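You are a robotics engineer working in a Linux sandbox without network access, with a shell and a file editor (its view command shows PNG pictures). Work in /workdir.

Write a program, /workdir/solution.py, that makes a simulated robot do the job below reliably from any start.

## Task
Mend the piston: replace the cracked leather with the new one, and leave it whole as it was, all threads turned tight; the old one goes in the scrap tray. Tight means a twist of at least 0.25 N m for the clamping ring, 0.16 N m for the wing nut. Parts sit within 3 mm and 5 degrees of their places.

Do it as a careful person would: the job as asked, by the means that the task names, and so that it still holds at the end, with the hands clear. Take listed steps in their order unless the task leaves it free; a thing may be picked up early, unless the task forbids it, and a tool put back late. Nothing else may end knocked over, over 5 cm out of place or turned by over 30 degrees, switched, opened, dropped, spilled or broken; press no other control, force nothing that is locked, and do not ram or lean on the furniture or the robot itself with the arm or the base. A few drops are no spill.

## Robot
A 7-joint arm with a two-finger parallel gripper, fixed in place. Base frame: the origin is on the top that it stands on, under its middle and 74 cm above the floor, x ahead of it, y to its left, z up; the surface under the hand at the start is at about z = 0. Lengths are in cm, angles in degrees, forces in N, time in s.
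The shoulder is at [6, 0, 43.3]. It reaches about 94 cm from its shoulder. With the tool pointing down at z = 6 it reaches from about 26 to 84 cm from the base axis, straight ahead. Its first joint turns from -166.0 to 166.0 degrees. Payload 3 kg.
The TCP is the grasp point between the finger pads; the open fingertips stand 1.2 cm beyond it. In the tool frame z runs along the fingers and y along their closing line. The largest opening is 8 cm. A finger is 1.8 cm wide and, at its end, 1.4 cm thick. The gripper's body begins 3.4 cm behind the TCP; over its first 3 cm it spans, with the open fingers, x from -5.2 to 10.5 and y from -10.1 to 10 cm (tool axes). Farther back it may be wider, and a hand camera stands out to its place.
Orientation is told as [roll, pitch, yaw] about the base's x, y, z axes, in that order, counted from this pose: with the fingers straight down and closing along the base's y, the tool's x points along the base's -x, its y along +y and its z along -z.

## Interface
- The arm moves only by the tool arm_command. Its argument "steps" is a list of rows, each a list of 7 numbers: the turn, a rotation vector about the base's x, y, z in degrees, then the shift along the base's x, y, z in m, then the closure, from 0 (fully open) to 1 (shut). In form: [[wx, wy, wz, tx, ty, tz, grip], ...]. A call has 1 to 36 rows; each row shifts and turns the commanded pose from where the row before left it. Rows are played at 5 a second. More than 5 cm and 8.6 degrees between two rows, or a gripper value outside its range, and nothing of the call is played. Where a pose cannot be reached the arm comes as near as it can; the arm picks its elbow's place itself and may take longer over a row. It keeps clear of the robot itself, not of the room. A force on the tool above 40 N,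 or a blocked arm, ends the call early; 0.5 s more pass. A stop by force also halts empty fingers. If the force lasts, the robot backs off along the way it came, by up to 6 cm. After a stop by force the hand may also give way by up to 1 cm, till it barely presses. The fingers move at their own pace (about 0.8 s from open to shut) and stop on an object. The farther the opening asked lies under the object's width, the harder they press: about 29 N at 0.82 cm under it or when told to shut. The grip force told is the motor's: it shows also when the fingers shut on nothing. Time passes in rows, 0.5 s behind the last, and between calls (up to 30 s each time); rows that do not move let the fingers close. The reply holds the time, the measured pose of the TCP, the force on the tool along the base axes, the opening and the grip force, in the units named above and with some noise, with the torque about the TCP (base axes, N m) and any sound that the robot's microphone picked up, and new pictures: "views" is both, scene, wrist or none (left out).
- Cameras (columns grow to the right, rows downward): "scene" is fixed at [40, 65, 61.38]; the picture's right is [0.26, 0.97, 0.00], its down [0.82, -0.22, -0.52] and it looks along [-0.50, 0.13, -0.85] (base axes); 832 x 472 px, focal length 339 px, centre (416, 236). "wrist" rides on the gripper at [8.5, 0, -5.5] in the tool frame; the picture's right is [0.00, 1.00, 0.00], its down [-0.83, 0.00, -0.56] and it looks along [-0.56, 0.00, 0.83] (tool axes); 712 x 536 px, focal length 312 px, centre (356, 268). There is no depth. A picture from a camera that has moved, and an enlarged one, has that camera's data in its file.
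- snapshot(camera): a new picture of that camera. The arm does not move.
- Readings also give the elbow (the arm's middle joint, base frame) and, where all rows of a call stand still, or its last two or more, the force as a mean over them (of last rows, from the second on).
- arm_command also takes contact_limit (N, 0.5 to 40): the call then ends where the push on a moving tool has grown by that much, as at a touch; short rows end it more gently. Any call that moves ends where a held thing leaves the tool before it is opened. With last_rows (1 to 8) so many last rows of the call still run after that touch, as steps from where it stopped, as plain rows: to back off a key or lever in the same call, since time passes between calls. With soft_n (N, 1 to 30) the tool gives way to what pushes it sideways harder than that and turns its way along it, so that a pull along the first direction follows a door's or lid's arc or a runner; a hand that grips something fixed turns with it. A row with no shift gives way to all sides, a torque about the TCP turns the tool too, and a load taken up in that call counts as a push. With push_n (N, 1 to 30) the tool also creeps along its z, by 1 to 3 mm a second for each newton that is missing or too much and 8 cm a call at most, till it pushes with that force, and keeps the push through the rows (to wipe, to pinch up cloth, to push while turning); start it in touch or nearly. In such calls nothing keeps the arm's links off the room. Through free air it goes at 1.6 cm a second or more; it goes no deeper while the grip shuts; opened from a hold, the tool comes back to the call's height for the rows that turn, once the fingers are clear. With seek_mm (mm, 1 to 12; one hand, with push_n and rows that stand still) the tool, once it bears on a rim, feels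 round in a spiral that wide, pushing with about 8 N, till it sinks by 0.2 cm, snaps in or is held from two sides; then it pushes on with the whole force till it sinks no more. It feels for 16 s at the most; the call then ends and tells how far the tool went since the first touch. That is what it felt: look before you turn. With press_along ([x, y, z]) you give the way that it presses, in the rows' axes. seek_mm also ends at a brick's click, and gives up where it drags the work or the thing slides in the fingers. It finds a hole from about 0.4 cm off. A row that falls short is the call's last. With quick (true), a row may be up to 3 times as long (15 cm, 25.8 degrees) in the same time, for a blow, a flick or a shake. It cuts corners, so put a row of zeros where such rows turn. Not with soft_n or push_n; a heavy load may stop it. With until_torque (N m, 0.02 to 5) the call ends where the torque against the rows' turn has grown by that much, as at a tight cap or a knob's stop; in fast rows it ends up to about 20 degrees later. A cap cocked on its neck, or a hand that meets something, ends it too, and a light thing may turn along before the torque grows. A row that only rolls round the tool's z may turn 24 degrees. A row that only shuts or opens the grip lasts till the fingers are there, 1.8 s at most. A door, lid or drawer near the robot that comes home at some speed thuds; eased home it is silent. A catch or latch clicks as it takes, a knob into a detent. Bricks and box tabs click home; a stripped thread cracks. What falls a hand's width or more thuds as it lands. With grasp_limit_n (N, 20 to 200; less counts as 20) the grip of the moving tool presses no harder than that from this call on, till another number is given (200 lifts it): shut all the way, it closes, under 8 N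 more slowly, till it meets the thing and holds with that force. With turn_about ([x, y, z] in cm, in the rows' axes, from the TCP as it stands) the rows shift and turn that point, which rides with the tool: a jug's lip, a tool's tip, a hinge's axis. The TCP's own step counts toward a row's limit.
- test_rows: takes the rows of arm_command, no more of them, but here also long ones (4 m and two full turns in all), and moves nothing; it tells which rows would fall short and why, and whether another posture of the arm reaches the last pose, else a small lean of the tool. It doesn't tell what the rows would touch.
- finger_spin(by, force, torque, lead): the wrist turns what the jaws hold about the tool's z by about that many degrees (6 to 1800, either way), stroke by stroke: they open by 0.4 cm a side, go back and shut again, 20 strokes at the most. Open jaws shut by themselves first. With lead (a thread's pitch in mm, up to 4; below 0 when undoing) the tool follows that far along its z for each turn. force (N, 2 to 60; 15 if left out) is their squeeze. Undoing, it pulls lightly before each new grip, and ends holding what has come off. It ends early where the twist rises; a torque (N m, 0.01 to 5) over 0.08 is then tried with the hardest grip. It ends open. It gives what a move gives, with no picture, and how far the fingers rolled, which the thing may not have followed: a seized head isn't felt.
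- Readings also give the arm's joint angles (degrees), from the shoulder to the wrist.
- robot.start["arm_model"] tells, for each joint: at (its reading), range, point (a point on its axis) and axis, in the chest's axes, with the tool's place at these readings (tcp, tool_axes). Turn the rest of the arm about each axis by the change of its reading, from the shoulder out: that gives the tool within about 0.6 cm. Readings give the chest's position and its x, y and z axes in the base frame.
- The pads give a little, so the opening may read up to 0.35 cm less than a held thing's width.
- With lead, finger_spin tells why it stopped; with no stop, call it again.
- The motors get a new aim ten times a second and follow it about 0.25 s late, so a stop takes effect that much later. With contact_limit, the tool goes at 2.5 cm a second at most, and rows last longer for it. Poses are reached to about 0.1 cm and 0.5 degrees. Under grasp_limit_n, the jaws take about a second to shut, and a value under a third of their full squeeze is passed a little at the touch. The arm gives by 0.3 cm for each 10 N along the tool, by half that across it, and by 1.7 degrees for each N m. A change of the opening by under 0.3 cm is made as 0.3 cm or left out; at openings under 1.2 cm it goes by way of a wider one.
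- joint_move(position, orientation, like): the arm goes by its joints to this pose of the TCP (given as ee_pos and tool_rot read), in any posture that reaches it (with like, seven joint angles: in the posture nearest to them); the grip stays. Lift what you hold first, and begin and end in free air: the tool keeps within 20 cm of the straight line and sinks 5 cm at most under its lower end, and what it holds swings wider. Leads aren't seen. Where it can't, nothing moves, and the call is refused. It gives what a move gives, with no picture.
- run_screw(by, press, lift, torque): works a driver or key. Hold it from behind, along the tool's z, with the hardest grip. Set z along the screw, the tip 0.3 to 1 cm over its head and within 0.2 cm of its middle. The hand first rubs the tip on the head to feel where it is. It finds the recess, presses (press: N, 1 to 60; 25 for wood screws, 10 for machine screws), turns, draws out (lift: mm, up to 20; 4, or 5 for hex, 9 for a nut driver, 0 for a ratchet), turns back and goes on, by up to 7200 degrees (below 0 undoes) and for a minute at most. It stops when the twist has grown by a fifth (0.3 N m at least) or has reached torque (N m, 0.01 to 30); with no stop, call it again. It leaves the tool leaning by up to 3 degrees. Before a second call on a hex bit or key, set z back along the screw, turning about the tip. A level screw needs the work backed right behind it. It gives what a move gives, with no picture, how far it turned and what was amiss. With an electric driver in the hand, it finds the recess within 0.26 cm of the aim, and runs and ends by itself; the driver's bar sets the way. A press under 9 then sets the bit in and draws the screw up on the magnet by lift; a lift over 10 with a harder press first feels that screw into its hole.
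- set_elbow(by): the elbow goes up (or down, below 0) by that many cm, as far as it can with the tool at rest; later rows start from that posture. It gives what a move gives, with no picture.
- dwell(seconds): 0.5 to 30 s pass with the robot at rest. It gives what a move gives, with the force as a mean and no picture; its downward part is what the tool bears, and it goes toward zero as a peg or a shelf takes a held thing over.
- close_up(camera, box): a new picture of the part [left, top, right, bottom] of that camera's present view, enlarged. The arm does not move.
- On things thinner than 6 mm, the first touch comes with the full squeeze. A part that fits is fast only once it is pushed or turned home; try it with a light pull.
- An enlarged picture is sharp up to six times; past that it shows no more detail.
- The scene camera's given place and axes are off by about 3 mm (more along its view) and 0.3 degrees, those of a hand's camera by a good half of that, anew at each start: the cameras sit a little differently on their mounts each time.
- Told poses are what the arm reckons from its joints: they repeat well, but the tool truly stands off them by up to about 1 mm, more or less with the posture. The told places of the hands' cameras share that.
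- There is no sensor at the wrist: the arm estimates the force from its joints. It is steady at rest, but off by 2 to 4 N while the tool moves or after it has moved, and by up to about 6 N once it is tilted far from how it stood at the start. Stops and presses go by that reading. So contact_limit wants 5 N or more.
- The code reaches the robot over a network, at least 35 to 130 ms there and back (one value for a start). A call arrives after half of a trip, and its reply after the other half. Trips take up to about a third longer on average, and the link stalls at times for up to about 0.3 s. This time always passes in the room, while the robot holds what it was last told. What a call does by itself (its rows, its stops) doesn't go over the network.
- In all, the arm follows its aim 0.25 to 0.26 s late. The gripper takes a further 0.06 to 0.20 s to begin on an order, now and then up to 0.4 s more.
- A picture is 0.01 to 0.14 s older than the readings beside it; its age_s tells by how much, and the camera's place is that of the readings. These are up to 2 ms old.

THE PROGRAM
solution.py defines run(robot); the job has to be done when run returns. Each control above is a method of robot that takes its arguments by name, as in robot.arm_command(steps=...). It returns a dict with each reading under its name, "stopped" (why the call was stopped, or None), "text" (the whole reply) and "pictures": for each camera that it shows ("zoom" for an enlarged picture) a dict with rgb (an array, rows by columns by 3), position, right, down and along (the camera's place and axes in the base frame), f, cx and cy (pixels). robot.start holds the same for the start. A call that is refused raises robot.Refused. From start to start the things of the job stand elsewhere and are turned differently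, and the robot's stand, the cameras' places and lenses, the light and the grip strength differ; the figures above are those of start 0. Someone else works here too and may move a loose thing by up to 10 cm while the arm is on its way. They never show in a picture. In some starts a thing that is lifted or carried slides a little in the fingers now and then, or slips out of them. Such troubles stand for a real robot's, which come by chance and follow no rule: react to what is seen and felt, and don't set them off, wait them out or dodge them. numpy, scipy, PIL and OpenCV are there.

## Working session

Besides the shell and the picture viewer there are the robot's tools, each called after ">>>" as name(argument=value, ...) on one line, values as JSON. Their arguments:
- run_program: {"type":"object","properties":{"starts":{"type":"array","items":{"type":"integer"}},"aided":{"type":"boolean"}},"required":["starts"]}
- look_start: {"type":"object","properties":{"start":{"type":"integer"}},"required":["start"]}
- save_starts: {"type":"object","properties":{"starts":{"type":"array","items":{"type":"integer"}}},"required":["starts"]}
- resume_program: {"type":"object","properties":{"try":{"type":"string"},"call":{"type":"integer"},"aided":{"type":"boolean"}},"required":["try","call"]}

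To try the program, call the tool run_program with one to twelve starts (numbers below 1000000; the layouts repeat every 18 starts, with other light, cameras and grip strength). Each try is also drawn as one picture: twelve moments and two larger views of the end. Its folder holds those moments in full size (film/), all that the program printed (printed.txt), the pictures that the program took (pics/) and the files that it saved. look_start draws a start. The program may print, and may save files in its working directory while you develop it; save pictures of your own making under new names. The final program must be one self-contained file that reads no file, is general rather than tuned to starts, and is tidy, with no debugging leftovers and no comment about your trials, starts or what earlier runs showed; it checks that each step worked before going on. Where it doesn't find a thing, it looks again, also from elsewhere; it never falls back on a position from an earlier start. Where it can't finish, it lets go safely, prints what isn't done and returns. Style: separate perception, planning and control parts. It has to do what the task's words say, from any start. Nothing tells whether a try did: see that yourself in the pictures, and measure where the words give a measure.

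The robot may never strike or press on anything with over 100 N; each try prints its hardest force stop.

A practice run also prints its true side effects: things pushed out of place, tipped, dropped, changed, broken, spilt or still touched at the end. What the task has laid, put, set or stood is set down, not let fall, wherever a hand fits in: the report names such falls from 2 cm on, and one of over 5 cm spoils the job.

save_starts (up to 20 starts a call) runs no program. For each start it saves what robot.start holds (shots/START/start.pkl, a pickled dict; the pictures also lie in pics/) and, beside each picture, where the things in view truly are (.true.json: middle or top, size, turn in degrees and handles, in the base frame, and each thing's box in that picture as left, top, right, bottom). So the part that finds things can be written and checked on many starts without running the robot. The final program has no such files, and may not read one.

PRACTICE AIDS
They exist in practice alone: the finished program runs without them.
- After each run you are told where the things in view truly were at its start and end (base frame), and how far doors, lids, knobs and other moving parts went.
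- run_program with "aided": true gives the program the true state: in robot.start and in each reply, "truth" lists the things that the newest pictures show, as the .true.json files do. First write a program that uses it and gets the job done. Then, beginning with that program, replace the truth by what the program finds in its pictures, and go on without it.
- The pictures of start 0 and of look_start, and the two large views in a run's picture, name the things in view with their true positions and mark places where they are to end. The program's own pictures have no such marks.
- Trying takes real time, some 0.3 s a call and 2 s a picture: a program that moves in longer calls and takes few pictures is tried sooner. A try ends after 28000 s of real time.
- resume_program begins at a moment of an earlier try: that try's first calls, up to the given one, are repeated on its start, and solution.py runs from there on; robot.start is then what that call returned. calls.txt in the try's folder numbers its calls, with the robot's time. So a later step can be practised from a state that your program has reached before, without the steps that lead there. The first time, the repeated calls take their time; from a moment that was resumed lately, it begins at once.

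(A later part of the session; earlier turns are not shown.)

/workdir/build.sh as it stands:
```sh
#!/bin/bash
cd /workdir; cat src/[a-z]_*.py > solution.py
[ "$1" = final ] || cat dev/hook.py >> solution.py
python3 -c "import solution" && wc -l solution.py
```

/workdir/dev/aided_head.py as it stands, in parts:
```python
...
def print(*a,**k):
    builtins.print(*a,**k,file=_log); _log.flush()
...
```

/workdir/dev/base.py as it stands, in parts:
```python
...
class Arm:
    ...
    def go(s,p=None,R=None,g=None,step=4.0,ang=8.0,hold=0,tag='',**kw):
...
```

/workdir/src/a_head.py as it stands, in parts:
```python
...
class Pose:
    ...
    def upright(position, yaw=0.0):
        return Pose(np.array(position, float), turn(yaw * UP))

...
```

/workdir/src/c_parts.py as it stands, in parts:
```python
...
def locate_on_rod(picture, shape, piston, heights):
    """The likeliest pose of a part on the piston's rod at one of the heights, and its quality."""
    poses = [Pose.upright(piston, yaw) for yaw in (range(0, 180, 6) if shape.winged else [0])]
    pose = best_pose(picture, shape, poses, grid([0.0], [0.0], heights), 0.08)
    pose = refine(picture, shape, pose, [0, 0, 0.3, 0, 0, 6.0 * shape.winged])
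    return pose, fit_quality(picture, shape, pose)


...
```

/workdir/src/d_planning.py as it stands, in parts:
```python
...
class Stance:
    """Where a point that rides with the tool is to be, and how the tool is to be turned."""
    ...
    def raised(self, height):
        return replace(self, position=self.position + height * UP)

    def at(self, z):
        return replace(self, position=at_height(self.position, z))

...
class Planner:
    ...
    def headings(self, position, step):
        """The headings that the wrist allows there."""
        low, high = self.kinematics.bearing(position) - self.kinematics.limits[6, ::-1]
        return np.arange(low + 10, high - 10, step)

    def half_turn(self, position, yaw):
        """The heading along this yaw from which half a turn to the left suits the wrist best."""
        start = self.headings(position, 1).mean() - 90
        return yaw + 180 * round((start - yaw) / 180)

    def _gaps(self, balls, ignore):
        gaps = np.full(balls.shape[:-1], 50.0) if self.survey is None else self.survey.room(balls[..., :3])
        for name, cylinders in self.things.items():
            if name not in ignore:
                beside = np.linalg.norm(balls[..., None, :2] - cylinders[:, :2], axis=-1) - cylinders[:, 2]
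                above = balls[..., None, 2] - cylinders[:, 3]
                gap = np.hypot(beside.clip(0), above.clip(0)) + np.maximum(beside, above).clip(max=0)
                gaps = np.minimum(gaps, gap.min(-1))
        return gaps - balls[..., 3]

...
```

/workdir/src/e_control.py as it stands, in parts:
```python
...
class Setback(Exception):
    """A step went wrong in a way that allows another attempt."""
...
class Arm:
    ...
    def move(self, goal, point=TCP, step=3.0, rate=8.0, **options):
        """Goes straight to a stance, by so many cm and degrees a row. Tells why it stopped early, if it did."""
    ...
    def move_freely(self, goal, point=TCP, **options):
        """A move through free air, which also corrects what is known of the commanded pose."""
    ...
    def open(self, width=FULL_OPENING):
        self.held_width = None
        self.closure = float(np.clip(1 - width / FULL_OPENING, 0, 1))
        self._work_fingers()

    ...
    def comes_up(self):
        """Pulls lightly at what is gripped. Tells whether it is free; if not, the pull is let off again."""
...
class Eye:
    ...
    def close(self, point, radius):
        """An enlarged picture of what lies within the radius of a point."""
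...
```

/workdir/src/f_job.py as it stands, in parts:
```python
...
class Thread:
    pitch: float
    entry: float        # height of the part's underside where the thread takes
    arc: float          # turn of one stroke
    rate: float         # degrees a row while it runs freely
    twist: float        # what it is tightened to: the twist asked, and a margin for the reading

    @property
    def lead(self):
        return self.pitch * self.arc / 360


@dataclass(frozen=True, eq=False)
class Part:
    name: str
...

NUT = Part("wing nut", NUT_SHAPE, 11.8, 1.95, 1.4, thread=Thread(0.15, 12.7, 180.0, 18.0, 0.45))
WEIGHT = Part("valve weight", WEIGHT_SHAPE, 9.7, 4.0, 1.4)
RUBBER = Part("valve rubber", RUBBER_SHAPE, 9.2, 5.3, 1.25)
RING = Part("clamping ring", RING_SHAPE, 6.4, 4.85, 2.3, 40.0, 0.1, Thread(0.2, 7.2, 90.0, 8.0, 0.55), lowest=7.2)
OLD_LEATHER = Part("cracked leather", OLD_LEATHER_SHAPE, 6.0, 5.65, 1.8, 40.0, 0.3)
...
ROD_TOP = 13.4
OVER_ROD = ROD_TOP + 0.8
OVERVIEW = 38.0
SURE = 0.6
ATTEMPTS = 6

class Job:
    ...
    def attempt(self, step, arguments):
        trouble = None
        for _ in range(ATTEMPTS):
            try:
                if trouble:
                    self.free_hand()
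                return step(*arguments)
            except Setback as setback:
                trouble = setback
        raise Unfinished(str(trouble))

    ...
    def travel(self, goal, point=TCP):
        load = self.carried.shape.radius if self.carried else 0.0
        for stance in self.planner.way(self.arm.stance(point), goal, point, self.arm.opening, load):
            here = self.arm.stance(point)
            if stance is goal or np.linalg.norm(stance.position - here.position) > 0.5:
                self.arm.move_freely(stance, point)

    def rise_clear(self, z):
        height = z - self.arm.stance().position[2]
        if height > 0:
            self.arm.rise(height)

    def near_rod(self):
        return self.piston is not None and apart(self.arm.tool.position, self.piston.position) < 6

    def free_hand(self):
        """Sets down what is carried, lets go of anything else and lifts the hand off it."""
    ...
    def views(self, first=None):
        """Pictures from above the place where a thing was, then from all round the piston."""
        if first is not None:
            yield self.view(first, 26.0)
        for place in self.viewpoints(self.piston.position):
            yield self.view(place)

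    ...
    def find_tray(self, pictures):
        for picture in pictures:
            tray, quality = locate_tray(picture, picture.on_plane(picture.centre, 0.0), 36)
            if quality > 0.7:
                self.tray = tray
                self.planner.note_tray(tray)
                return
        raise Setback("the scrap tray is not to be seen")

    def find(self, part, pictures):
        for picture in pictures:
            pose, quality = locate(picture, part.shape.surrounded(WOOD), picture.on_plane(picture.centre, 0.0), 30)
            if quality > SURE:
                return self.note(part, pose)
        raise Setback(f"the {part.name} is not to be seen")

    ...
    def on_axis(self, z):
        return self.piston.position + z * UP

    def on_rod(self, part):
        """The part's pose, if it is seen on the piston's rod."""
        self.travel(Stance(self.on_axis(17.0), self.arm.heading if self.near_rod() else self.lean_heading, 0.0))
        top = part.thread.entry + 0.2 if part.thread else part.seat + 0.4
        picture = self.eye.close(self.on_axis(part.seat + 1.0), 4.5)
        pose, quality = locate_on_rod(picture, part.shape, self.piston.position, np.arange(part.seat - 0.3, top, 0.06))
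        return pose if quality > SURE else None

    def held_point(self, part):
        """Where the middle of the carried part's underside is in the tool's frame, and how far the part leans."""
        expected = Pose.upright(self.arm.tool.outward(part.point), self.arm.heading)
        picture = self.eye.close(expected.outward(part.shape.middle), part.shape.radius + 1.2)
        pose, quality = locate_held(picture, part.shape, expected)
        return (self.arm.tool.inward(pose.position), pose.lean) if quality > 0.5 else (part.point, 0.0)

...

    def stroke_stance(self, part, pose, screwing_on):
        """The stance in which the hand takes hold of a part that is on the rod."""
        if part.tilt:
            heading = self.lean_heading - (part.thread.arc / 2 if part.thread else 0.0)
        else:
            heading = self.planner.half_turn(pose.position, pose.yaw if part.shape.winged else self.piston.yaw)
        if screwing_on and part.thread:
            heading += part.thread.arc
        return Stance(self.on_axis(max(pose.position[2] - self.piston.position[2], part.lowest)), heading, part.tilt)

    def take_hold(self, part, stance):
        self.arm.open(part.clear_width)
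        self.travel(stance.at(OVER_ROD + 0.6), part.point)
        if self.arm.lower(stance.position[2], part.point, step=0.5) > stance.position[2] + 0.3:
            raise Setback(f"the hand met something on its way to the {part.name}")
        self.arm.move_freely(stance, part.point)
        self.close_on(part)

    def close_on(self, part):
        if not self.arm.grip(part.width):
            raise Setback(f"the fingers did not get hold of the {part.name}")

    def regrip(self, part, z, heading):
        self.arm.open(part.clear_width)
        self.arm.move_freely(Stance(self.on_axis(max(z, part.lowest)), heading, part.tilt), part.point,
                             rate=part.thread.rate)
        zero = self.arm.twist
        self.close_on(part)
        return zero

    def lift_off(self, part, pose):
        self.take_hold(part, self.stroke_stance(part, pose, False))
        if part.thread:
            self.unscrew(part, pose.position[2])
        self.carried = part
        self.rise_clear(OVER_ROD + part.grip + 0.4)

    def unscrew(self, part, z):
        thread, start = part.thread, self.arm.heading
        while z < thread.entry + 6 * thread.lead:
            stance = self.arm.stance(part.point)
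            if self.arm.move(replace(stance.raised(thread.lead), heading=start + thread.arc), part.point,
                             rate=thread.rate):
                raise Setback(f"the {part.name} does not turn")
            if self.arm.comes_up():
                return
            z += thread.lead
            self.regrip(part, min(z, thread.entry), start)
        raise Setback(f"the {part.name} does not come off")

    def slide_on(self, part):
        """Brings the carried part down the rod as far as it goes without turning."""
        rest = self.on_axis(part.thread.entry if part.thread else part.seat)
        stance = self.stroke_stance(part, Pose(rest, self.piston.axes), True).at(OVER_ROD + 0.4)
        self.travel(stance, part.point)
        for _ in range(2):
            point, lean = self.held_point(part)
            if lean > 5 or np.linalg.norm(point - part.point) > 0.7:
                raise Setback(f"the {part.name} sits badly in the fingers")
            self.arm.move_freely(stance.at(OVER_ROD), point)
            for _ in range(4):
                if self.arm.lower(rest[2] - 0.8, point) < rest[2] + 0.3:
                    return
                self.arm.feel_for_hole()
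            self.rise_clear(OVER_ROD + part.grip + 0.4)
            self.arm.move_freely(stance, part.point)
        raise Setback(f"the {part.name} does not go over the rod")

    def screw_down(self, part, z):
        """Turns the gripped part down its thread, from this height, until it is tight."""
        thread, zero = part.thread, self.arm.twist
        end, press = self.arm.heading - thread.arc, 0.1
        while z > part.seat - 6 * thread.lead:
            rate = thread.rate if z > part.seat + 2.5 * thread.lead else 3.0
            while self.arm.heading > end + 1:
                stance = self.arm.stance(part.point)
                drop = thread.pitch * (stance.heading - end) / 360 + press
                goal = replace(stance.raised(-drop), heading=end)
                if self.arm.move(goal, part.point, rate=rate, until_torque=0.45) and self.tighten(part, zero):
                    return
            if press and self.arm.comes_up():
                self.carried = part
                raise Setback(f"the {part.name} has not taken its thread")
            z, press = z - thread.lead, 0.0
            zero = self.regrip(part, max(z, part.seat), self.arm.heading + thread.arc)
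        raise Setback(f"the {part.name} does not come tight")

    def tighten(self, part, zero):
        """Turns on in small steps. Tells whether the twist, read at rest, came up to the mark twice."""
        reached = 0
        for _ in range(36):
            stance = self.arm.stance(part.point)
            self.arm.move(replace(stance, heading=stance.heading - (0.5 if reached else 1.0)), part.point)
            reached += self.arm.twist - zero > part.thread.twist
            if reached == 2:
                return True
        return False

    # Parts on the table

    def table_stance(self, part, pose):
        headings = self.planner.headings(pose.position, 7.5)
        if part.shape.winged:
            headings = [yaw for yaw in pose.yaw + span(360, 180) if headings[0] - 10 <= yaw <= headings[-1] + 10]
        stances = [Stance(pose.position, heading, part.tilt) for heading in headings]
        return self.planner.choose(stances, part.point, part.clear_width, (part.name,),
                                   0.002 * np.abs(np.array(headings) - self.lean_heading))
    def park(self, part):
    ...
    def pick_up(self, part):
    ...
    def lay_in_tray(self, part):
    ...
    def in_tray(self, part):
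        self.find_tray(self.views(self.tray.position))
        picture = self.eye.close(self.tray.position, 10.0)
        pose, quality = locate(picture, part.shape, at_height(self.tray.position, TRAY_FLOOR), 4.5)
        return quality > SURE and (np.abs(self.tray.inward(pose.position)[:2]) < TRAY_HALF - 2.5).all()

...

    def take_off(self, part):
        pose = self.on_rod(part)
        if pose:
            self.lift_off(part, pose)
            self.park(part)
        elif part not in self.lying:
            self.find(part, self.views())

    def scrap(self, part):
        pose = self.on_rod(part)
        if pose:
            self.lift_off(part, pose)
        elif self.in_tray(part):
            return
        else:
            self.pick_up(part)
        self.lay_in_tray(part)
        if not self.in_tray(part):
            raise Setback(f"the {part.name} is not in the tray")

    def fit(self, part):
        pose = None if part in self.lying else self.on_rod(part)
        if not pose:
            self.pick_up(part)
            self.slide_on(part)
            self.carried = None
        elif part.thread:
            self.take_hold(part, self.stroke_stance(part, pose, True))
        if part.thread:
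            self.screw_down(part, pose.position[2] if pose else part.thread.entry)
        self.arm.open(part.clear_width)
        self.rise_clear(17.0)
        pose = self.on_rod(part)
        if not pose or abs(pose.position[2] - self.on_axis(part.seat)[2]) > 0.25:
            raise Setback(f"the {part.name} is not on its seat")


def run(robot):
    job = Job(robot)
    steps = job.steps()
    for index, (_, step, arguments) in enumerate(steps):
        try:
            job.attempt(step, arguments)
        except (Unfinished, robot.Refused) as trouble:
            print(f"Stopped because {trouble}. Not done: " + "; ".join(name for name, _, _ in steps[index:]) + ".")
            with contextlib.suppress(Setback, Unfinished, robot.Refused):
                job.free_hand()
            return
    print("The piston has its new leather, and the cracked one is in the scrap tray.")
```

```bash
cd /workdir; python3 - <<'E'
p='src/f_job.py'; s=open(p).read()
def rep(a,b,new):
    global s
    i=s.index(a); j=s.index(b,i); s=s[:i]+new+s[j:]
rep("    def regrip(self","    def slide_on(",'''    def regrip(self, part, z, heading):
        self.arm.open(part.clear_width)
        self.arm.move_freely(Stance(self.on_axis(max(z, part.lowest)), heading, part.tilt), part.point,
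                             rate=part.thread.rate)
        self.close_on(part)

    def screw(self, part, angle, press=0.0, **options):
        """Turns the gripped part along its thread; a positive angle undoes it."""
        stance = self.arm.stance(part.point).raised(part.thread.pitch * angle / 360 - press)
        return self.arm.move(replace(stance, heading=stance.heading + angle), part.point,
                             rate=part.thread.rate, **options)

    def lift_off(self, part, z):
        self.take_hold(part, self.stroke_stance(part, z, False))
        if part.thread:
            self.unscrew(part, z)
        self.carried = part
        self.rise_clear(OVER_ROD + part.grip + 0.4)

    def unscrew(self, part, z):
        thread, start = part.thread, self.arm.heading
        if z > thread.entry - DOUBT and self.arm.comes_up():
            return
        while z < thread.entry + 2 * DOUBT:
            if self.screw(part, thread.arc):
                raise Setback(f"the {part.name} does not turn")
            z += thread.lead
            if z > thread.entry - DOUBT and self.arm.comes_up():
                return
            self.regrip(part, min(z, thread.entry), start)
        raise Setback(f"the {part.name} does not come off")

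''')
rep("    def screw_down(self","    # Parts on the table",'''    def screw_down(self, part, z):
        """Turns the gripped part down its thread until it is tight; it is at this height or above."""
        thread, start = part.thread, self.arm.heading
        for stroke in range(math.ceil((z - part.seat + 3 * DOUBT) / thread.lead)):
            free_run = np.clip(360 * (z - part.seat) / thread.pitch - 40, 0, thread.arc)
            if free_run:
                self.screw(part, -free_run, 0.0 if stroke else 0.1, until_torque=0.7)
            if self.tighten(part, start - thread.arc):
                return
            if not stroke and self.arm.comes_up():
                self.carried = part
                raise Setback(f"the {part.name} has not taken its thread")
            z -= thread.lead
            self.regrip(part, max(z, part.seat), start)
        raise Setback(f"the {part.name} does not come tight")

    def tighten(self, part, end):
        """Turns on in small steps, at most to this heading. Tells whether the part came tight.

        The reading drifts as the arm moves, so the twist is taken as what it falls by on letting go.
        """
        slack = None
        while self.arm.heading > end + 0.5:
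            easy = slack is not None and self.arm.twist - slack < 0.12
            self.screw(part, -min(8.0 if easy else 3.0, self.arm.heading - end))
            twist = self.arm.twist
            if slack is not None and twist - slack < 0.33:
                slack = min(slack, twist)
                continue
            self.arm.open(self.arm.opening + 1.0)
            slack = self.arm.twist
            if twist - slack > part.thread.twist:
                return True
            self.close_on(part)
        return False

''')
rep("    def stroke_stance(","    def take_hold(",'''    def stroke_stance(self, part, z, screwing_on):
        """The stance in which the hand takes hold of a part that is on the rod at that height."""
        if part.tilt:
            heading = self.lean_heading - (part.thread.arc / 2 if part.thread else 0.0)
        else:
            heading = self.planner.half_turn(self.piston.position, self.piston.yaw)
        if screwing_on and part.thread:
            heading += part.thread.arc
        return Stance(self.on_axis(max(z, part.lowest)), heading, part.tilt)

''')
rep("    def on_rod(self","    def held_point(",'''    def height_on_rod(self, part):
        """The height at which the part is seen on the piston's rod; None if it is not there."""
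        self.travel(Stance(self.on_axis(17.5), self.arm.heading if self.near_rod() else self.lean_heading, 0.0))
        picture = self.eye.close(self.on_axis((part.seat + ROD_TOP) / 2 + 0.5), 5.0)
        pose, quality = locate_on_rod(picture, part.shape, self.piston.position,
                                      np.arange(part.seat - 0.3, ROD_TOP + 0.1, 0.06))
        if quality < SURE:
            return None
        if part.shape.winged:
            self.piston = Pose.upright(self.piston.position, pose.yaw)
        return pose.position[2] - self.piston.position[2]

''')
s=s.replace('''        rest = self.on_axis(part.thread.entry if part.thread else part.seat)
        stance = self.stroke_stance(part, Pose(rest, self.piston.axes), True).at(OVER_ROD + 0.4)
''','''        rest = self.on_axis(part.rest)
        stance = self.stroke_stance(part, OVER_ROD + 0.4, True)
''')
s=s.replace('''    @property
    def clear_width''','''    @property
    def rest(self):
        """The height down to which it slides on the rod without being turned."""
        return self.thread.entry if self.thread else self.seat

    @property
    def clear_width''')
rep("    def take_off(self","def run(robot)",'''    def take_off(self, part):
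        z = self.height_on_rod(part)
        if z:
            self.lift_off(part, z)
            self.park(part)
        elif part not in self.lying:
            self.find(part, self.views())

    def scrap(self, part):
        z = self.height_on_rod(part)
        if z:
            self.lift_off(part, z)
        elif self.in_tray(part):
            return
        else:
            self.pick_up(part)
        self.lay_in_tray(part)
        if not self.in_tray(part):
            raise Setback(f"the {part.name} is not in the tray")

    def fit(self, part):
        z = None if part in self.lying else self.height_on_rod(part)
        if z and z < part.rest + DOUBT:
            if part.thread:
                self.take_hold(part, self.stroke_stance(part, z, True))
                self.screw_down(part, z - DOUBT / 2)
        else:
            if z:
                self.lift_off(part, z)
            else:
                self.pick_up(part)
            self.slide_on(part)
            self.carried = None
            if part.thread:
                self.screw_down(part, part.rest)
        self.arm.open(part.clear_width)
        self.rise_clear(17.5)
        z = self.height_on_rod(part)
        if not z or z > part.seat + DOUBT:
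            raise Setback(f"the {part.name} is not on its seat")


''')
s=s.replace("SURE = 0.6\n","SURE = 0.6      # the least quality of a sighting that is believed\nDOUBT = 0.25    # how far a height that is seen may be off\n")
s=s.replace("Thread(0.15, 12.7, 180.0, 18.0, 0.45)","Thread(0.15, 12.7, 180.0, 22.5, 0.45)").replace("Thread(0.2, 7.2, 90.0, 8.0, 0.55)","Thread(0.2, 7.2, 90.0, 8.2, 0.5)")
s=s.replace("            if quality > 0.7:\n                self.tray","            if quality > 0.55:\n                self.tray")
s=s.replace('''                if trouble:
                    self.free_hand()
''','''                if trouble:
                    self.free_hand()
''')
open(p,'w').write(s)
p='src/d_planning.py'; s=open(p).read()
rep("    def half_turn(","    def _gaps(",'''    def half_turn(self, position, yaw):
        """The heading, as near along this yaw as the wrist allows, that leaves room for half a turn to the left."""
        low, high = self.headings(position, 1)[[0, -1]] - (0, 180)
        return float(np.clip(yaw + 180 * round(((low + high) / 2 - yaw) / 180), low, high))

''')
open(p,'w').write(s)
E
grep -n "on_rod" src/*.py; ./build.sh
```

```text
src/c_parts.py:56:def locate_on_rod(picture, shape, piston, heights):
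src/f_job.py:204:    def height_on_rod(self, part):
src/f_job.py:208:        pose, quality = locate_on_rod(picture, part.shape, self.piston.position,
src/f_job.py:424:        z = self.height_on_rod(part)
src/f_job.py:432:        z = self.height_on_rod(part)
src/f_job.py:444:        z = None if part in self.lying else self.height_on_rod(part)
src/f_job.py:460:        z = self.height_on_rod(part)
1386 solution.py
```

>>> run_program(starts=[0,3,4,5,6,7,8,9,10,11,12,13], aided=true)

```text
start 0: the program ran to its end; ended at 908 s after 499 calls; force stops 0; side effects: none; picture: runs/023_start0/film.png
truly, at the start (base frame, cm): new leather middle [28.3, 59.8, 0.9], turned -61.0 degrees; valve rubber middle [20.5, 46.0, 9.4], turned 45.0 degrees; valve weight middle [20.5, 46.0, 10.4], turned 45.0 degrees; clamping ring middle [20.5, 46.0, 7.8], turned 45.0 degrees; wing nut middle [20.5, 46.0, 13.0], turned 45.0 degrees; cracked leather middle [20.5, 46.0, 6.9], turned 45.0 degrees; pist scrap top [41.9, 75.2, 0.4], turned 83.0 degrees; leaflet middle [-11.2, 55.1, 13.3], turned 36.0 degrees
truly, at the end (base frame, cm): new leather middle [20.5, 45.9, 6.9], turned -133.0 degrees; valve rubber middle [20.5, 45.9, 9.4], turned 46.0 degrees; valve weight middle [20.5, 45.9, 10.4], turned 46.0 degrees; clamping ring middle [20.5, 46.0, 7.8], turned 2.0 degrees; wing nut middle [20.5, 46.0, 13.0], turned 46.0 degrees; cracked leather middle [41.8, 73.8, 1.3], turned -148.0 degrees; pist scrap top [42.0, 75.3, 0.4], turned 84.0 degrees; leaflet middle [-11.2, 55.1, 13.3], turned 36.0 degrees; parts rest middle [3.5, 24.7, 1.1], turned 45.0 degrees
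The piston has its new leather, and the cracked one is in the scrap tray.

start 3: the program ran to its end; ended at 908 s after 504 calls; force stops 0; side effects: none; picture: runs/023_start3/film.png
truly, at the start (base frame, cm): new leather middle [55.6, 25.4, 0.9], turned -133.0 degrees; valve rubber middle [47.0, 23.0, 9.4], turned 0.0 degrees; valve weight middle [47.0, 23.0, 10.4], turned 0.0 degrees; clamping ring middle [47.0, 23.0, 7.8], turned 0.0 degrees; wing nut middle [47.0, 23.0, 13.0], turned 0.0 degrees; cracked leather middle [47.0, 23.0, 6.9], turned 0.0 degrees; pist scrap top [85.3, 24.5, 0.4], turned -14.0 degrees; leaflet middle [27.6, 48.3, 13.3], turned -4.0 degrees; parts rest middle [20.0, 20.0, 1.1], turned 0.0 degrees
truly, at the end (base frame, cm): new leather middle [47.0, 23.0, 6.8], turned -123.0 degrees; valve rubber middle [47.0, 23.0, 9.4], turned 0.0 degrees; valve weight middle [47.0, 23.0, 10.4], turned 0.0 degrees; clamping ring middle [47.0, 23.0, 7.8], turned -5.0 degrees; wing nut middle [47.0, 23.0, 13.0], turned 0.0 degrees; cracked leather middle [84.1, 24.7, 1.3], turned -173.0 degrees; pist scrap top [85.3, 24.5, 0.4], turned -14.0 degrees; leaflet middle [27.6, 48.3, 13.3], turned -4.0 degrees; parts rest middle [20.0, 20.0, 1.1], turned 0.0 degrees
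setback 106 the part slipped from the fingers
The piston has its new leather, and the cracked one is in the scrap tray.

start 4: the program ran to its end; ended at 740 s after 406 calls; force stops 0; side effects: none; picture: runs/023_start4/film.png
truly, at the start (base frame, cm): new leather middle [60.6, 22.4, 0.9], turned 67.0 degrees; valve rubber middle [52.0, 8.0, 9.4], turned 0.0 degrees; valve weight middle [52.0, 8.0, 10.4], turned 0.0 degrees; clamping ring middle [52.0, 8.0, 7.8], turned 0.0 degrees; wing nut middle [52.0, 8.0, 13.0], turned 0.0 degrees; cracked leather middle [52.0, 8.0, 6.9], turned 0.0 degrees; pist scrap top [78.5, 9.1, 0.4], turned 95.0 degrees; parts rest middle [25.0, 5.0, 1.1], turned 0.0 degrees
truly, at the end (base frame, cm): new leather middle [52.0, 8.0, 6.8], turned 80.0 degrees; valve rubber middle [65.5, 0.6, 0.3], turned 35.0 degrees; valve weight middle [59.5, -7.0, 0.8], turned 33.0 degrees; clamping ring middle [52.0, 8.0, 7.8], turned 77.0 degrees; wing nut middle [47.9, -6.6, 1.2], turned 5.0 degrees; cracked leather middle [78.3, 9.0, 1.3], turned 110.0 degrees; pist scrap top [78.5, 9.1, 0.4], turned 95.0 degrees; scrap tray middle [78.5, 9.1, 1.3], turned 95.0 degrees
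setback 87 the part slipped from the fingers
setback 100 the part slipped from the fingers
setback 394 the clamping ring is not on its seat
setback 401 the hand cannot get at the clamping ring
setback 402 the hand cannot get at the clamping ring
setback 403 the hand cannot get at the clamping ring
setback 404 the hand cannot get at the clamping ring
setback 405 the hand cannot get at the clamping ring
Stopped because the hand cannot get at the clamping ring. Not done: fit the clamping ring; fit the valve rubber; fit the valve weight; fit the wing nut; clear the hand.

start 5: the program ran to its end; ended at 936 s after 516 calls; force stops 0; side effects: none; picture: runs/023_start5/film.png
truly, at the start (base frame, cm): new leather middle [66.3, 19.7, 0.9], turned -71.0 degrees; valve rubber middle [52.0, 23.0, 9.4], turned 0.0 degrees; valve weight middle [52.0, 23.0, 10.4], turned 0.0 degrees; clamping ring middle [52.0, 23.0, 7.8], turned 0.0 degrees; wing nut middle [52.0, 23.0, 13.0], turned 0.0 degrees; cracked leather middle [52.0, 23.0, 6.9], turned 0.0 degrees; pist scrap top [86.0, 20.5, 0.4], turned 1.0 degrees; leaflet middle [37.6, 45.7, 13.3], turned -8.0 degrees; parts rest middle [25.0, 20.0, 1.1], turned 0.0 degrees
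truly, at the end (base frame, cm): new leather middle [52.0, 23.0, 6.9], turned -128.0 degrees; valve rubber middle [52.0, 23.0, 9.4], turned 0.0 degrees; valve weight middle [52.0, 23.0, 10.4], turned 0.0 degrees; clamping ring middle [52.0, 23.0, 7.8], turned -49.0 degrees; wing nut middle [52.0, 23.0, 13.0], turned -1.0 degrees; cracked leather middle [85.1, 20.6, 1.3], turned 143.0 degrees; pist scrap top [86.1, 20.6, 0.4], turned 1.0 degrees; leaflet middle [37.6, 45.7, 13.3], turned -8.0 degrees; parts rest middle [25.0, 20.0, 1.1], turned 0.0 degrees; scrap tray middle [86.1, 20.6, 1.3], turned 1.0 degrees
The piston has its new leather, and the cracked one is in the scrap tray.

start 6: the program ran to its end; ended at 941 s after 517 calls; force stops 0; side effects: none; picture: runs/023_start6/film.png
truly, at the start (base frame, cm): new leather middle [57.4, 8.9, 0.9], turned 98.0 degrees; valve rubber middle [37.0, 23.0, 9.4], turned 0.0 degrees; valve weight middle [37.0, 23.0, 10.4], turned 0.0 degrees; clamping ring middle [37.0, 23.0, 7.8], turned 0.0 degrees; wing nut middle [37.0, 23.0, 13.0], turned 0.0 degrees; cracked leather middle [37.0, 23.0, 6.9], turned 0.0 degrees; pist scrap top [60.8, 24.2, 0.4], turned -33.0 degrees
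truly, at the end (base frame, cm): new leather middle [37.0, 23.0, 6.9], turned -117.0 degrees; valve rubber middle [37.0, 23.0, 9.4], turned 0.0 degrees; valve weight middle [37.0, 23.0, 10.4], turned -1.0 degrees; clamping ring middle [37.0, 23.0, 7.8], turned 147.0 degrees; wing nut middle [37.0, 23.0, 13.0], turned -1.0 degrees; cracked leather middle [60.9, 24.4, 1.3], turned -5.0 degrees; pist scrap top [60.8, 24.2, 0.4], turned -33.0 degrees; scrap tray middle [60.8, 24.2, 1.3], turned -33.0 degrees; parts rest middle [10.0, 20.0, 1.1], turned 0.0 degrees
The piston has its new leather, and the cracked one is in the scrap tray.

start 7: the program ran to its end; ended at 469 s after 242 calls; force stops 0; side effects: pist worn is still touched; picture: runs/023_start7/film.png
truly, at the start (base frame, cm): new leather middle [61.9, 1.2, 0.9], turned -107.0 degrees; valve rubber middle [52.0, 13.0, 9.4], turned 0.0 degrees; valve weight middle [52.0, 13.0, 10.4], turned 0.0 degrees; clamping ring middle [52.0, 13.0, 7.8], turned 0.0 degrees; wing nut middle [52.0, 13.0, 13.0], turned 0.0 degrees; cracked leather middle [52.0, 13.0, 6.9], turned 0.0 degrees; pist scrap top [81.5, 22.2, 0.4], turned -18.0 degrees
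truly, at the end (base frame, cm): new leather middle [61.9, 1.2, 0.9], turned -107.0 degrees; valve rubber middle [56.6, -9.5, 0.3], turned 1.0 degrees; valve weight middle [68.6, 11.4, 0.8], turned 14.0 degrees; clamping ring middle [46.0, -14.1, 1.4], turned 29.0 degrees; wing nut middle [47.5, -3.5, 1.2], turned -179.0 degrees; cracked leather middle [76.3, 20.3, 16.8], turned 73.0 degrees; pist scrap top [81.5, 22.2, 0.4], turned -18.0 degrees; scrap tray middle [81.5, 22.2, 1.3], turned -18.0 degrees; pump barrel middle [82.0, 46.0, 11.0], turned 0.0 degrees
Stopped because row 1 steps farther than a row can; nothing moved. Not done: put the cracked leather in the scrap tray; fit the new leather; fit the clamping ring; fit the valve rubber; fit the valve weight; fit the wing nut; clear the hand.

start 8: the program ran to its end; ended at 932 s after 495 calls; force stops 1, the hardest at 40 N; side effects: none; picture: runs/023_start8/film.png
truly, at the start (base frame, cm): new leather middle [62.9, 10.2, 0.9], turned 63.0 degrees; valve rubber middle [52.0, 8.0, 9.4], turned 0.0 degrees; valve weight middle [52.0, 8.0, 10.4], turned 0.0 degrees; clamping ring middle [52.0, 8.0, 7.8], turned 0.0 degrees; wing nut middle [52.0, 8.0, 13.0], turned 0.0 degrees; cracked leather middle [52.0, 8.0, 6.9], turned 0.0 degrees; pist scrap top [84.8, 13.7, 0.4], turned -48.0 degrees; parts rest middle [25.0, 5.0, 1.1], turned 0.0 degrees; leaflet middle [19.1, 28.7, 13.3], turned -6.0 degrees
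truly, at the end (base frame, cm): new leather middle [52.1, 8.0, 6.9], turned 50.0 degrees; valve rubber middle [52.1, 7.9, 9.4], turned 0.0 degrees; valve weight middle [52.1, 8.0, 10.4], turned 0.0 degrees; clamping ring middle [52.0, 8.0, 7.8], turned 66.0 degrees; wing nut middle [52.0, 8.0, 13.0], turned 0.0 degrees; cracked leather middle [84.9, 13.6, 1.3], turned 161.0 degrees; pist scrap top [84.8, 13.7, 0.4], turned -48.0 degrees; parts rest middle [25.0, 5.0, 1.1], turned 0.0 degrees; leaflet middle [19.1, 28.7, 13.3], turned -6.0 degrees; scrap tray middle [84.8, 13.7, 1.3], turned -48.0 degrees
The piston has its new leather, and the cracked one is in the scrap tray.

start 9: the program ran to its end; ended at 940 s after 513 calls; force stops 0; side effects: none; picture: runs/023_start9/film.png
truly, at the start (base frame, cm): new leather middle [44.7, 41.0, 0.9], turned -83.0 degrees; valve rubber middle [37.0, 23.0, 9.4], turned 0.0 degrees; valve weight middle [37.0, 23.0, 10.4], turned 0.0 degrees; clamping ring middle [37.0, 23.0, 7.8], turned 0.0 degrees; wing nut middle [37.0, 23.0, 13.0], turned 0.0 degrees; cracked leather middle [37.0, 23.0, 6.9], turned 0.0 degrees; pist scrap top [53.7, 22.0, 0.4], turned -156.0 degrees; scrap tray middle [53.7, 22.0, 1.3], turned -156.0 degrees
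truly, at the end (base frame, cm): new leather middle [37.1, 22.9, 6.9], turned -130.0 degrees; valve rubber middle [37.0, 23.0, 9.4], turned 0.0 degrees; valve weight middle [37.0, 23.0, 10.4], turned 0.0 degrees; clamping ring middle [37.0, 23.0, 7.8], turned 70.0 degrees; wing nut middle [37.0, 23.0, 13.0], turned 0.0 degrees; cracked leather middle [53.8, 21.9, 1.3], turned 40.0 degrees; pist scrap top [53.7, 22.0, 0.4], turned -156.0 degrees; scrap tray middle [53.7, 22.0, 1.3], turned -156.0 degrees; parts rest middle [10.0, 20.0, 1.1], turned 0.0 degrees; leaflet middle [4.0, 42.0, 13.3], turned 10.0 degrees
The piston has its new leather, and the cracked one is in the scrap tray.

start 10: the program ran to its end; ended at 514 s after 278 calls; force stops 0; side effects: pist ring is still touched; picture: runs/023_start10/film.png
truly, at the start (base frame, cm): new leather middle [53.4, 29.1, 0.9], turned -144.0 degrees; valve rubber middle [42.0, 23.0, 9.4], turned 0.0 degrees; valve weight middle [42.0, 23.0, 10.4], turned 0.0 degrees; clamping ring middle [42.0, 23.0, 7.8], turned 0.0 degrees; wing nut middle [42.0, 23.0, 13.0], turned 0.0 degrees; cracked leather middle [42.0, 23.0, 6.9], turned 0.0 degrees; pist scrap top [69.4, 26.8, 0.4], turned 126.0 degrees; scrap tray middle [69.4, 26.8, 1.3], turned 126.0 degrees; leaflet middle [23.1, 48.4, 13.3], turned 10.0 degrees
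truly, at the end (base frame, cm): new leather middle [42.1, 23.0, 6.9], turned 142.0 degrees; valve rubber middle [58.5, 18.5, 0.3], turned 23.0 degrees; valve weight middle [45.0, 6.6, 0.8], turned 13.0 degrees; clamping ring middle [37.1, 14.2, 19.4], turned 143.0 degrees; wing nut middle [54.0, 11.1, 1.2], turned 180.0 degrees; cracked leather middle [69.4, 26.6, 1.3], turned 68.0 degrees; pist scrap top [69.4, 26.8, 0.4], turned 126.0 degrees; parts rest middle [15.0, 20.0, 1.1], turned 0.0 degrees; leaflet middle [23.1, 48.4, 13.3], turned 10.0 degrees; scrap tray middle [69.4, 26.8, 1.3], turned 126.0 degrees
Stopped because row 1 steps farther than a row can; nothing moved. Not done: fit the clamping ring; fit the valve rubber; fit the valve weight; fit the wing nut; clear the hand.

start 11: the program ran to its end; ended at 681 s after 378 calls; force stops 0; side effects: none; picture: runs/023_start11/film.png
truly, at the start (base frame, cm): new leather middle [69.0, 15.1, 0.9], turned -44.0 degrees; valve rubber middle [47.0, 18.0, 9.4], turned 0.0 degrees; valve weight middle [47.0, 18.0, 10.4], turned 0.0 degrees; clamping ring middle [47.0, 18.0, 7.8], turned 0.0 degrees; wing nut middle [47.0, 18.0, 13.0], turned 0.0 degrees; cracked leather middle [47.0, 18.0, 6.9], turned 0.0 degrees; pist scrap top [75.0, 29.9, 0.4], turned 36.0 degrees
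truly, at the end (base frame, cm): new leather middle [47.0, 18.0, 6.9], turned 96.0 degrees; valve rubber middle [54.4, 32.9, 0.3], turned 44.0 degrees; valve weight middle [48.4, 1.4, 0.8], turned 43.0 degrees; clamping ring middle [47.0, 18.0, 7.8], turned 89.0 degrees; wing nut middle [59.0, 5.9, 1.2], turned -179.0 degrees; cracked leather middle [75.0, 29.8, 1.3], turned 72.0 degrees; pist scrap top [75.0, 29.9, 0.4], turned 36.0 degrees
setback 366 the clamping ring is not on its seat
setback 373 the hand cannot get at the clamping ring
setback 374 the hand cannot get at the clamping ring
setback 375 the hand cannot get at the clamping ring
setback 376 the hand cannot get at the clamping ring
setback 377 the hand cannot get at the clamping ring
Stopped because the hand cannot get at the clamping ring. Not done: fit the clamping ring; fit the valve rubber; fit the valve weight; fit the wing nut; clear the hand.

start 12: the program ran to its end; ended at 909 s after 502 calls; force stops 0; side effects: none; picture: runs/023_start12/film.png
truly, at the start (base frame, cm): new leather middle [68.4, 8.8, 0.9], turned -3.0 degrees; valve rubber middle [57.0, 13.0, 9.4], turned 0.0 degrees; valve weight middle [57.0, 13.0, 10.4], turned 0.0 degrees; clamping ring middle [57.0, 13.0, 7.8], turned 0.0 degrees; wing nut middle [57.0, 13.0, 13.0], turned 0.0 degrees; cracked leather middle [57.0, 13.0, 6.9], turned 0.0 degrees; pist scrap top [89.9, 12.9, 0.4], turned 16.0 degrees; parts rest middle [30.0, 10.0, 1.1], turned 0.0 degrees; leaflet middle [27.5, 37.7, 13.3], turned 17.0 degrees
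truly, at the end (base frame, cm): new leather middle [57.0, 12.9, 6.9], turned 59.0 degrees; valve rubber middle [57.0, 13.0, 9.4], turned 0.0 degrees; valve weight middle [57.0, 13.0, 10.4], turned 0.0 degrees; clamping ring middle [57.0, 13.0, 7.8], turned 86.0 degrees; wing nut middle [57.0, 13.0, 13.0], turned 0.0 degrees; cracked leather middle [87.4, 12.5, 1.3], turned 128.0 degrees; pist scrap top [89.9, 12.9, 0.4], turned 16.0 degrees; parts rest middle [30.0, 10.0, 1.1], turned 0.0 degrees; leaflet middle [27.5, 37.7, 13.3], turned 17.0 degrees; scrap tray middle [89.9, 12.9, 1.3], turned 16.0 degrees
The piston has its new leather, and the cracked one is in the scrap tray.

start 13: the program ran to its end; ended at 915 s after 502 calls; force stops 1, the hardest at 40 N; side effects: none; picture: runs/023_start13/film.png
truly, at the start (base frame, cm): new leather middle [63.1, 26.7, 0.9], turned -83.0 degrees; valve rubber middle [47.0, 18.0, 9.4], turned 0.0 degrees; valve weight middle [47.0, 18.0, 10.4], turned 0.0 degrees; clamping ring middle [47.0, 18.0, 7.8], turned 0.0 degrees; wing nut middle [47.0, 18.0, 13.0], turned 0.0 degrees; cracked leather middle [47.0, 18.0, 6.9], turned 0.0 degrees; pist scrap top [82.2, 26.1, 0.4], turned -34.0 degrees
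truly, at the end (base frame, cm): new leather middle [47.1, 18.0, 6.9], turned -40.0 degrees; valve rubber middle [47.0, 18.0, 9.4], turned 8.0 degrees; valve weight middle [47.0, 17.9, 10.4], turned 0.0 degrees; clamping ring middle [47.0, 18.0, 7.8], turned -82.0 degrees; wing nut middle [47.0, 18.0, 13.0], turned 0.0 degrees; cracked leather middle [82.5, 25.9, 1.3], turned -178.0 degrees; pist scrap top [82.3, 26.1, 0.4], turned -34.0 degrees; leaflet middle [20.2, 38.4, 13.3], turned 12.0 degrees; parts rest middle [20.0, 15.0, 1.1], turned 0.0 degrees
The piston has its new leather, and the cracked one is in the scrap tray.
```

```bash
cd /workdir; grep -H -E '!!|Traceback' runs/023_start*/log.txt | sed 's/runs.023_//; s/.log.txt//' | cut -c1-200; echo; grep -H "passed its limit" runs/023_start*/log.txt | sed 's/runs.023_//; s/.log.txt//' | cut -c1-220; echo; awk '$1>=82 && $1<=104' runs/023_start4/log.txt | cut -c1-200
```

```text
start0:  !!MOVED cracked leather [20.4 45.9 18.9] -> [34.7 68.1 18.9] tilt 10
start10:  !!MOVED cracked leather [42.  23.1 18.9] -> [69.9 35.3 18.8] tilt 10
start11:  !!MOVED cracked leather [47.  18.  18.9] -> [70.9 37.9 18.8] tilt 10
start11:  !!SETBACK the clamping ring is not on its seat [47.0, 18.0, 7.8] yaw 89.0 tilt 0
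start11:  !!SETBACK the hand cannot get at the clamping ring [47.0, 18.0, 7.8] yaw 89.0 tilt 0
start11:  !!SETBACK the hand cannot get at the clamping ring [47.0, 18.0, 7.8] yaw 89.0 tilt 0
start11:  !!SETBACK the hand cannot get at the clamping ring [47.0, 18.0, 7.8] yaw 89.0 tilt 0
start11:  !!SETBACK the hand cannot get at the clamping ring [47.0, 18.0, 7.8] yaw 89.0 tilt 0
start11:  !!SETBACK the hand cannot get at the clamping ring [47.0, 18.0, 7.8] yaw 89.0 tilt 0
start12:  !!MOVED clamping ring [57.  13.  19.4] -> [ 58.5 -12.4  19.4] tilt 0
start12:  !!MOVED clamping ring [ 58.4 -12.5  19.4] -> [57.1 13.2 19.5] tilt 0
start13:  !!MOVED cracked leather [47.  17.9 19.1] -> [73.3 25.3 19. ] tilt 10
start3:  !!SETBACK the part slipped from the fingers [47.1, 22.9, 10.4] yaw -1.0 tilt 0
start3:  !!MOVED cracked leather [47.  23.  19.1] -> [76.1 22.1 19. ] tilt 10
start4:  !!SETBACK the part slipped from the fingers [52.0, 8.0, 13.9] yaw -3.0 tilt 0
start4:  !!SETBACK the part slipped from the fingers [47.9, -6.6, 1.2] yaw 5.0 tilt 0
start4:  !!MOVED clamping ring [ 53.5 -16.1   2.2] -> [ 53.4 -15.9   1.4] tilt 0
start4:  !!SETBACK the clamping ring is not on its seat [52.0, 8.0, 7.8] yaw 77.0 tilt 0
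start4:  !!SETBACK the hand cannot get at the clamping ring [52.0, 8.0, 7.8] yaw 77.0 tilt 0
start4:  !!SETBACK the hand cannot get at the clamping ring [52.0, 8.0, 7.8] yaw 77.0 tilt 0
start4:  !!SETBACK the hand cannot get at the clamping ring [52.0, 8.0, 7.8] yaw 77.0 tilt 0
start4:  !!SETBACK the hand cannot get at the clamping ring [52.0, 8.0, 7.8] yaw 77.0 tilt 0
start4:  !!SETBACK the hand cannot get at the clamping ring [52.0, 8.0, 7.8] yaw 77.0 tilt 0
start5:  !!MOVED clamping ring [70.   8.   1.4] -> [75.   4.4  1.4] tilt 0
start5:  !!MOVED clamping ring [75.   4.3  1.4] -> [77.9  2.3  1.4] tilt 0
start5:  !!MOVED clamping ring [77.9  2.2 19.5] -> [52.1 22.9 19.5] tilt 0
start6:  !!MOVED cracked leather [37.  23.  18.9] -> [67.1 30.9 18.9] tilt 10
start6:  !!MOVED new leather [57.4  8.9  0.9] -> [60.  12.9  0.9] tilt 0
start6:  !!MOVED new leather [60.2 13.5 18.9] -> [37.1 23.  18.9] tilt 0
start7:  !!MOVED clamping ring [51.9 12.8 19.4] -> [ 45.9 -14.1  19.5] tilt 2
start9:  !!MOVED valve rubber [36.9 22.9 18.4] -> [54.9  4.8 18.4] tilt 0
start9:  !!MOVED clamping ring [50.6 33.3  1.4] -> [53.8 38.7  1.4] tilt 0
start9:  !!MOVED valve rubber [55.   4.8 18.3] -> [37.1 23.  18.2] tilt 1

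start13:123 lower<park<take_off t 214.9 [63.53, 15.03, 1.25] [0.0, 0.2, 18.2] F [-1.0, -1.1, -1.4] Mz 0.09 w 5.22 held [0.03, -0.02, 0.95] z0.3 y18.0 t0 in row 16: the force on the tool passed its limit at 40 N (the
start8:126 lower<park<take_off t 226.4 [60.95, 22.87, 1.23] [0.1, 0.0, 18.6] F [0.0, -2.3, 0.2] Mz 0.06 w 5.22 held [-0.06, 0.01, 0.93] z0.3 y19.0 t0 in row 17: the force on the tool passed its limit at 40 N (the

82 open<regrip<unscrew t 140.6 [52.06, 7.92, 14.05] [0.1, 0.0, -179.1] F [1.4, -3.4, 2.0] Mz 0.07 w 6.68  
83 move_freely<regrip<unscrew t 143.0 [51.97, 7.88, 14.06] [0.0, 0.1, 0.1] F [1.9, 0.2, 1.0] Mz 0.11 w 6.68  
84 grip<close_on<regrip t 144.4 [51.98, 7.92, 14.05] [-0.1, 0.1, 0.5] F [0.9, 1.0, 1.4] Mz 0.07 w 1.93 held [-0.02, 0.08, 0.25] z13.8 y-178.0 t0 
85 screw<unscrew<lift_off t 146.8 [51.99, 7.91, 14.15] [-0.1, 0.2, -179.2] F [6.4, 1.8, 1.7] Mz 0.0 w 1.93 held [0.01, 0.01, 0.25] z13.9 y2.0 t0 
86 comes_up<unscrew<lift_off t 147.8 [51.96, 7.89, 14.51] [-0.1, 0.2, -179.2] F [6.0, 0.5, -3.4] Mz 0.0 w 1.93 held [-0.06, -0.01, 0.21] z14.3 y2.0 t0 
87 rise<rise_clear<lift_off t 149.7 [51.95, 7.85, 16.08] [0.0, 0.1, -179.3] F [1.8, -2.5, -0.1] Mz 0.0 w 0.0 held [0.05, -0.15, 2.18] z13.9 y-3.0 t0 in row 5: the held thing left the tool; the command
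88 open<free_hand<_attempt t 151.3 [51.95, 7.86, 16.07] [0.0, 0.1, -179.3] F [1.8, -2.6, -0.1] Mz -0.01 w 7.97  
89 rise<rise_clear<free_hand t 152.5 [51.92, 7.87, 16.98] [0.0, 0.1, -179.3] F [1.9, -1.1, 1.1] Mz -0.06 w 7.97  
90 move_freely<travel<height_on_rod t 153.6 [51.91, 7.93, 17.44] [0.0, 0.1, -179.3] F [1.1, -0.2, 0.7] Mz -0.01 w 7.97  
92 open<take_hold<lift_off t 154.7 [51.91, 7.91, 17.44] [0.0, 0.1, -179.3] F [1.0, -0.1, 0.8] Mz -0.01 w 6.68  
93 move_freely<travel<take_hold t 160.2 [51.84, 7.91, 16.29] [0.1, -0.1, -2.2] F [1.4, -2.1, 1.2] Mz 0.08 w 6.68  
94 lower<take_hold<lift_off t 162.0 [51.93, 7.98, 14.19] [0.1, -0.1, -1.9] F [1.9, -1.8, 1.2] Mz 0.2 w 6.68  
95 move_freely<take_hold<lift_off t 163.0 [51.91, 7.98, 14.2] [0.1, -0.1, -1.9] F [1.8, -1.9, 1.4] Mz 0.2 w 6.68  
96 grip<close_on<take_hold t 164.4 [51.91, 7.96, 14.2] [0.1, -0.1, -2.0] F [2.0, -2.5, 2.1] Mz 0.19 w 1.93 held [-0.09, 0.04, 0.3] z13.9 y-3.0 t0 
97 comes_up<unscrew<lift_off t 165.4 [51.95, 7.95, 14.6] [0.1, -0.2, -1.9] F [1.8, -2.7, 2.0] Mz 0.11 w 1.93 held [-0.05, 0.05, 0.2] z14.4 y-3.0 t0 
98 rise<rise_clear<lift_off t 166.8 [51.88, 7.91, 16.02] [0.1, -0.1, -1.9] F [2.6, -1.2, 2.2] Mz 0.1 w 1.93 held [-0.12, -0.01, 0.32] z15.7 y-3.0 t0 
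99 move_freely<travel<park t 168.0 [51.94, 7.95, 19.4] [0.1, -0.1, -1.9] F [1.4, -1.0, 1.0] Mz 0.04 w 1.93 held [-0.06, 0.05, 0.3] z19.1 y-3.0 t0 
100 move_freely<travel<park t 170.0 [47.43, -8.59, 19.39] [-0.1, 0.3, -2.2] F [0.0, -2.2, 0.0] Mz 0.17 w 0.0 held [-0.49, 2.04, 18.18] z1.2 y5.0 t0 in row 7: the held thing left the tool; the commande
101 open<free_hand<_attempt t 171.0 [47.43, -8.6, 19.38] [-0.2, 0.3, -2.2] F [-0.4, -2.0, 0.4] Mz 0.18 w 1.01  
102 move_freely<travel<height_on_rod t 173.0 [51.93, 7.93, 19.42] [-0.2, 0.2, 30.9] F [1.8, -0.8, 1.2] Mz 0.05 w 1.01  
103 move_freely<travel<height_on_rod t 174.0 [51.96, 7.9, 17.46] [-0.1, 0.1, 30.8] F [0.7, 0.4, 2.5] Mz 0.16 w 1.01  
```

```bash
cd /workdir; cat > dev/stat.py <<'E'
import sys,re,glob,collections,numpy as np
D=collections.defaultdict(list)
for f in [f for g in sys.argv[1:] for f in sorted(glob.glob(g+'/log.txt'))]:
    for l in open(f):
        m=re.match(r'  SEE (\S+) (.*?) q (\S+) at (\[.*?\]).*?lean (\S+) (?:err (\[.*?\]))?',l)
        if m: D[(m[1],m[2])].append((float(m[3]),eval(m[6]) if m[6] else [0,0,0],float(m[5]),f.split('/')[1],l.split('pic ')[1].split()[0]))
for k,v in sorted(D.items()):
    q=np.array([x[0] for x in v]); e=np.abs(np.array([x[1] for x in v]))
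    print(k,len(v),'q',np.percentile(q,[0,10,50,100]).round(2),'err max',e.max(0),'lean',max(x[2] for x in v))
    for x in v:
        if x[0]<0.63 or np.abs(x[1]).max()>0.33 or x[2]>2.5: print('      ',x)
E
python3 dev/stat.py 'runs/023*'
```

```text
('locate', 'clamping ring') 17 q [0.19 0.48 0.83 0.88] err max [2.58 3.15 6.4 ] lean 0.0
       (0.64, [1.1, 0.42, -6.4], 0.0, '023_start11', '373')
       (0.64, [0.94, 0.24, -6.4], 0.0, '023_start4', '401')
       (0.19, [-2.58, 1.56, 0.0], 0.0, '023_start5', '268')
       (0.25, [-0.82, -3.15, 0.0], 0.0, '023_start9', '273')
('locate', 'cracked leather') 11 q [0.79 0.79 0.79 0.81] err max [0.22 0.18 0.05] lean 0.0
('locate', 'new leather') 25 q [0.36 0.7  0.74 0.8 ] err max [0.56 1.43 0.05] lean 0.0
       (0.72, [-0.43, -0.12, -0.05], 0.0, '023_start4', '4')
       (0.36, [-0.56, -1.43, 0.05], 0.0, '023_start6', '254')
       (0.71, [-0.15, -0.44, -0.05], 0.0, '023_start9', '7')
('locate', 'piston') 38 q [0.36 0.7  0.74 0.78] err max [0 0 0] lean 0.0
       (0.4, [0, 0, 0], 0.0, '023_start6', '0')
       (0.36, [0, 0, 0], 0.0, '023_start9', '0')
('locate', 'valve rubber') 8 q [0.88 0.89 0.89 0.9 ] err max [0.19 0.09 0.05] lean 0.0
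('locate', 'valve weight') 8 q [0.72 0.73 0.74 0.75] err max [0.21 0.09 0.05] lean 0.0
('locate', 'wing nut') 9 q [0.76 0.78 0.79 0.82] err max [0.28 0.16 0.  ] lean 0.0
('locate_held', 'clamping ring') 22 q [0.55 0.62 0.68 0.81] err max [0.13 0.08 0.2 ] lean 2.7
       (0.62, [-0.07, 0.02, 0.05], 1.0, '023_start11', '275')
       (0.61, [0.01, 0.04, 0.03], 0.9, '023_start12', '279')
       (0.8, [0.0, -0.04, 0.01], 2.7, '023_start7', '220')
       (0.55, [0.0, -0.03, -0.02], 1.4, '023_start8', '277')
('locate_held', 'new leather') 11 q [0.78 0.78 0.79 0.81] err max [0.14 0.08 0.09] lean 0.9
('locate_held', 'valve rubber') 20 q [0.86 0.86 0.87 0.89] err max [0.17 0.11 0.16] lean 1.0
('locate_held', 'valve weight') 20 q [0.73 0.73 0.74 0.76] err max [0.22 0.1  0.1 ] lean 0.7
('locate_held', 'wing nut') 19 q [0.78 0.8  0.8  0.84] err max [0.14 0.13 0.12] lean 0.9
('locate_on_rod', 'clamping ring') 24 q [0.49 0.53 0.74 0.77] err max [0.17 0.1  0.22] lean 0.0
       (0.5, [-0.03, -0.08, -0.06], 0.0, '023_start11', '366')
       (0.49, [-0.03, -0.08, 0.0], 0.0, '023_start11', '369')
       (0.53, [-0.08, -0.07, -0.02], 0.0, '023_start4', '394')
       (0.53, [-0.08, -0.07, -0.01], 0.0, '023_start4', '397')
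       (0.61, [0.02, -0.05, -0.12], 0.0, '023_start9', '381')
('locate_on_rod', 'cracked leather') 12 q [0.69 0.69 0.71 0.73] err max [0.17 0.11 0.31] lean 0.0
('locate_on_rod', 'new leather') 11 q [0.7  0.73 0.76 0.78] err max [0.17 0.12 0.29] lean 0.0
('locate_on_rod', 'valve rubber') 20 q [0.74 0.75 0.76 0.78] err max [0.17 0.1  0.11] lean 0.0
('locate_on_rod', 'valve weight') 21 q [0.62 0.65 0.67 0.71] err max [0.17 0.1  0.18] lean 0.0
       (0.62, [-0.16, 0.07, 0.1], 0.0, '023_start3', '110')
('locate_on_rod', 'wing nut') 22 q [0.46 0.77 0.79 0.83] err max [ 4.02 14.53 11.43] lean 0.0
       (0.46, [4.02, 14.53, 11.43], 0.0, '023_start4', '104')
('locate_tray', 'scrap tray') 35 q [0.57 0.68 0.91 0.96] err max [0 0 0] lean 0.0
       (0.57, [0, 0, 0], 0.0, '023_start5', '3')
```

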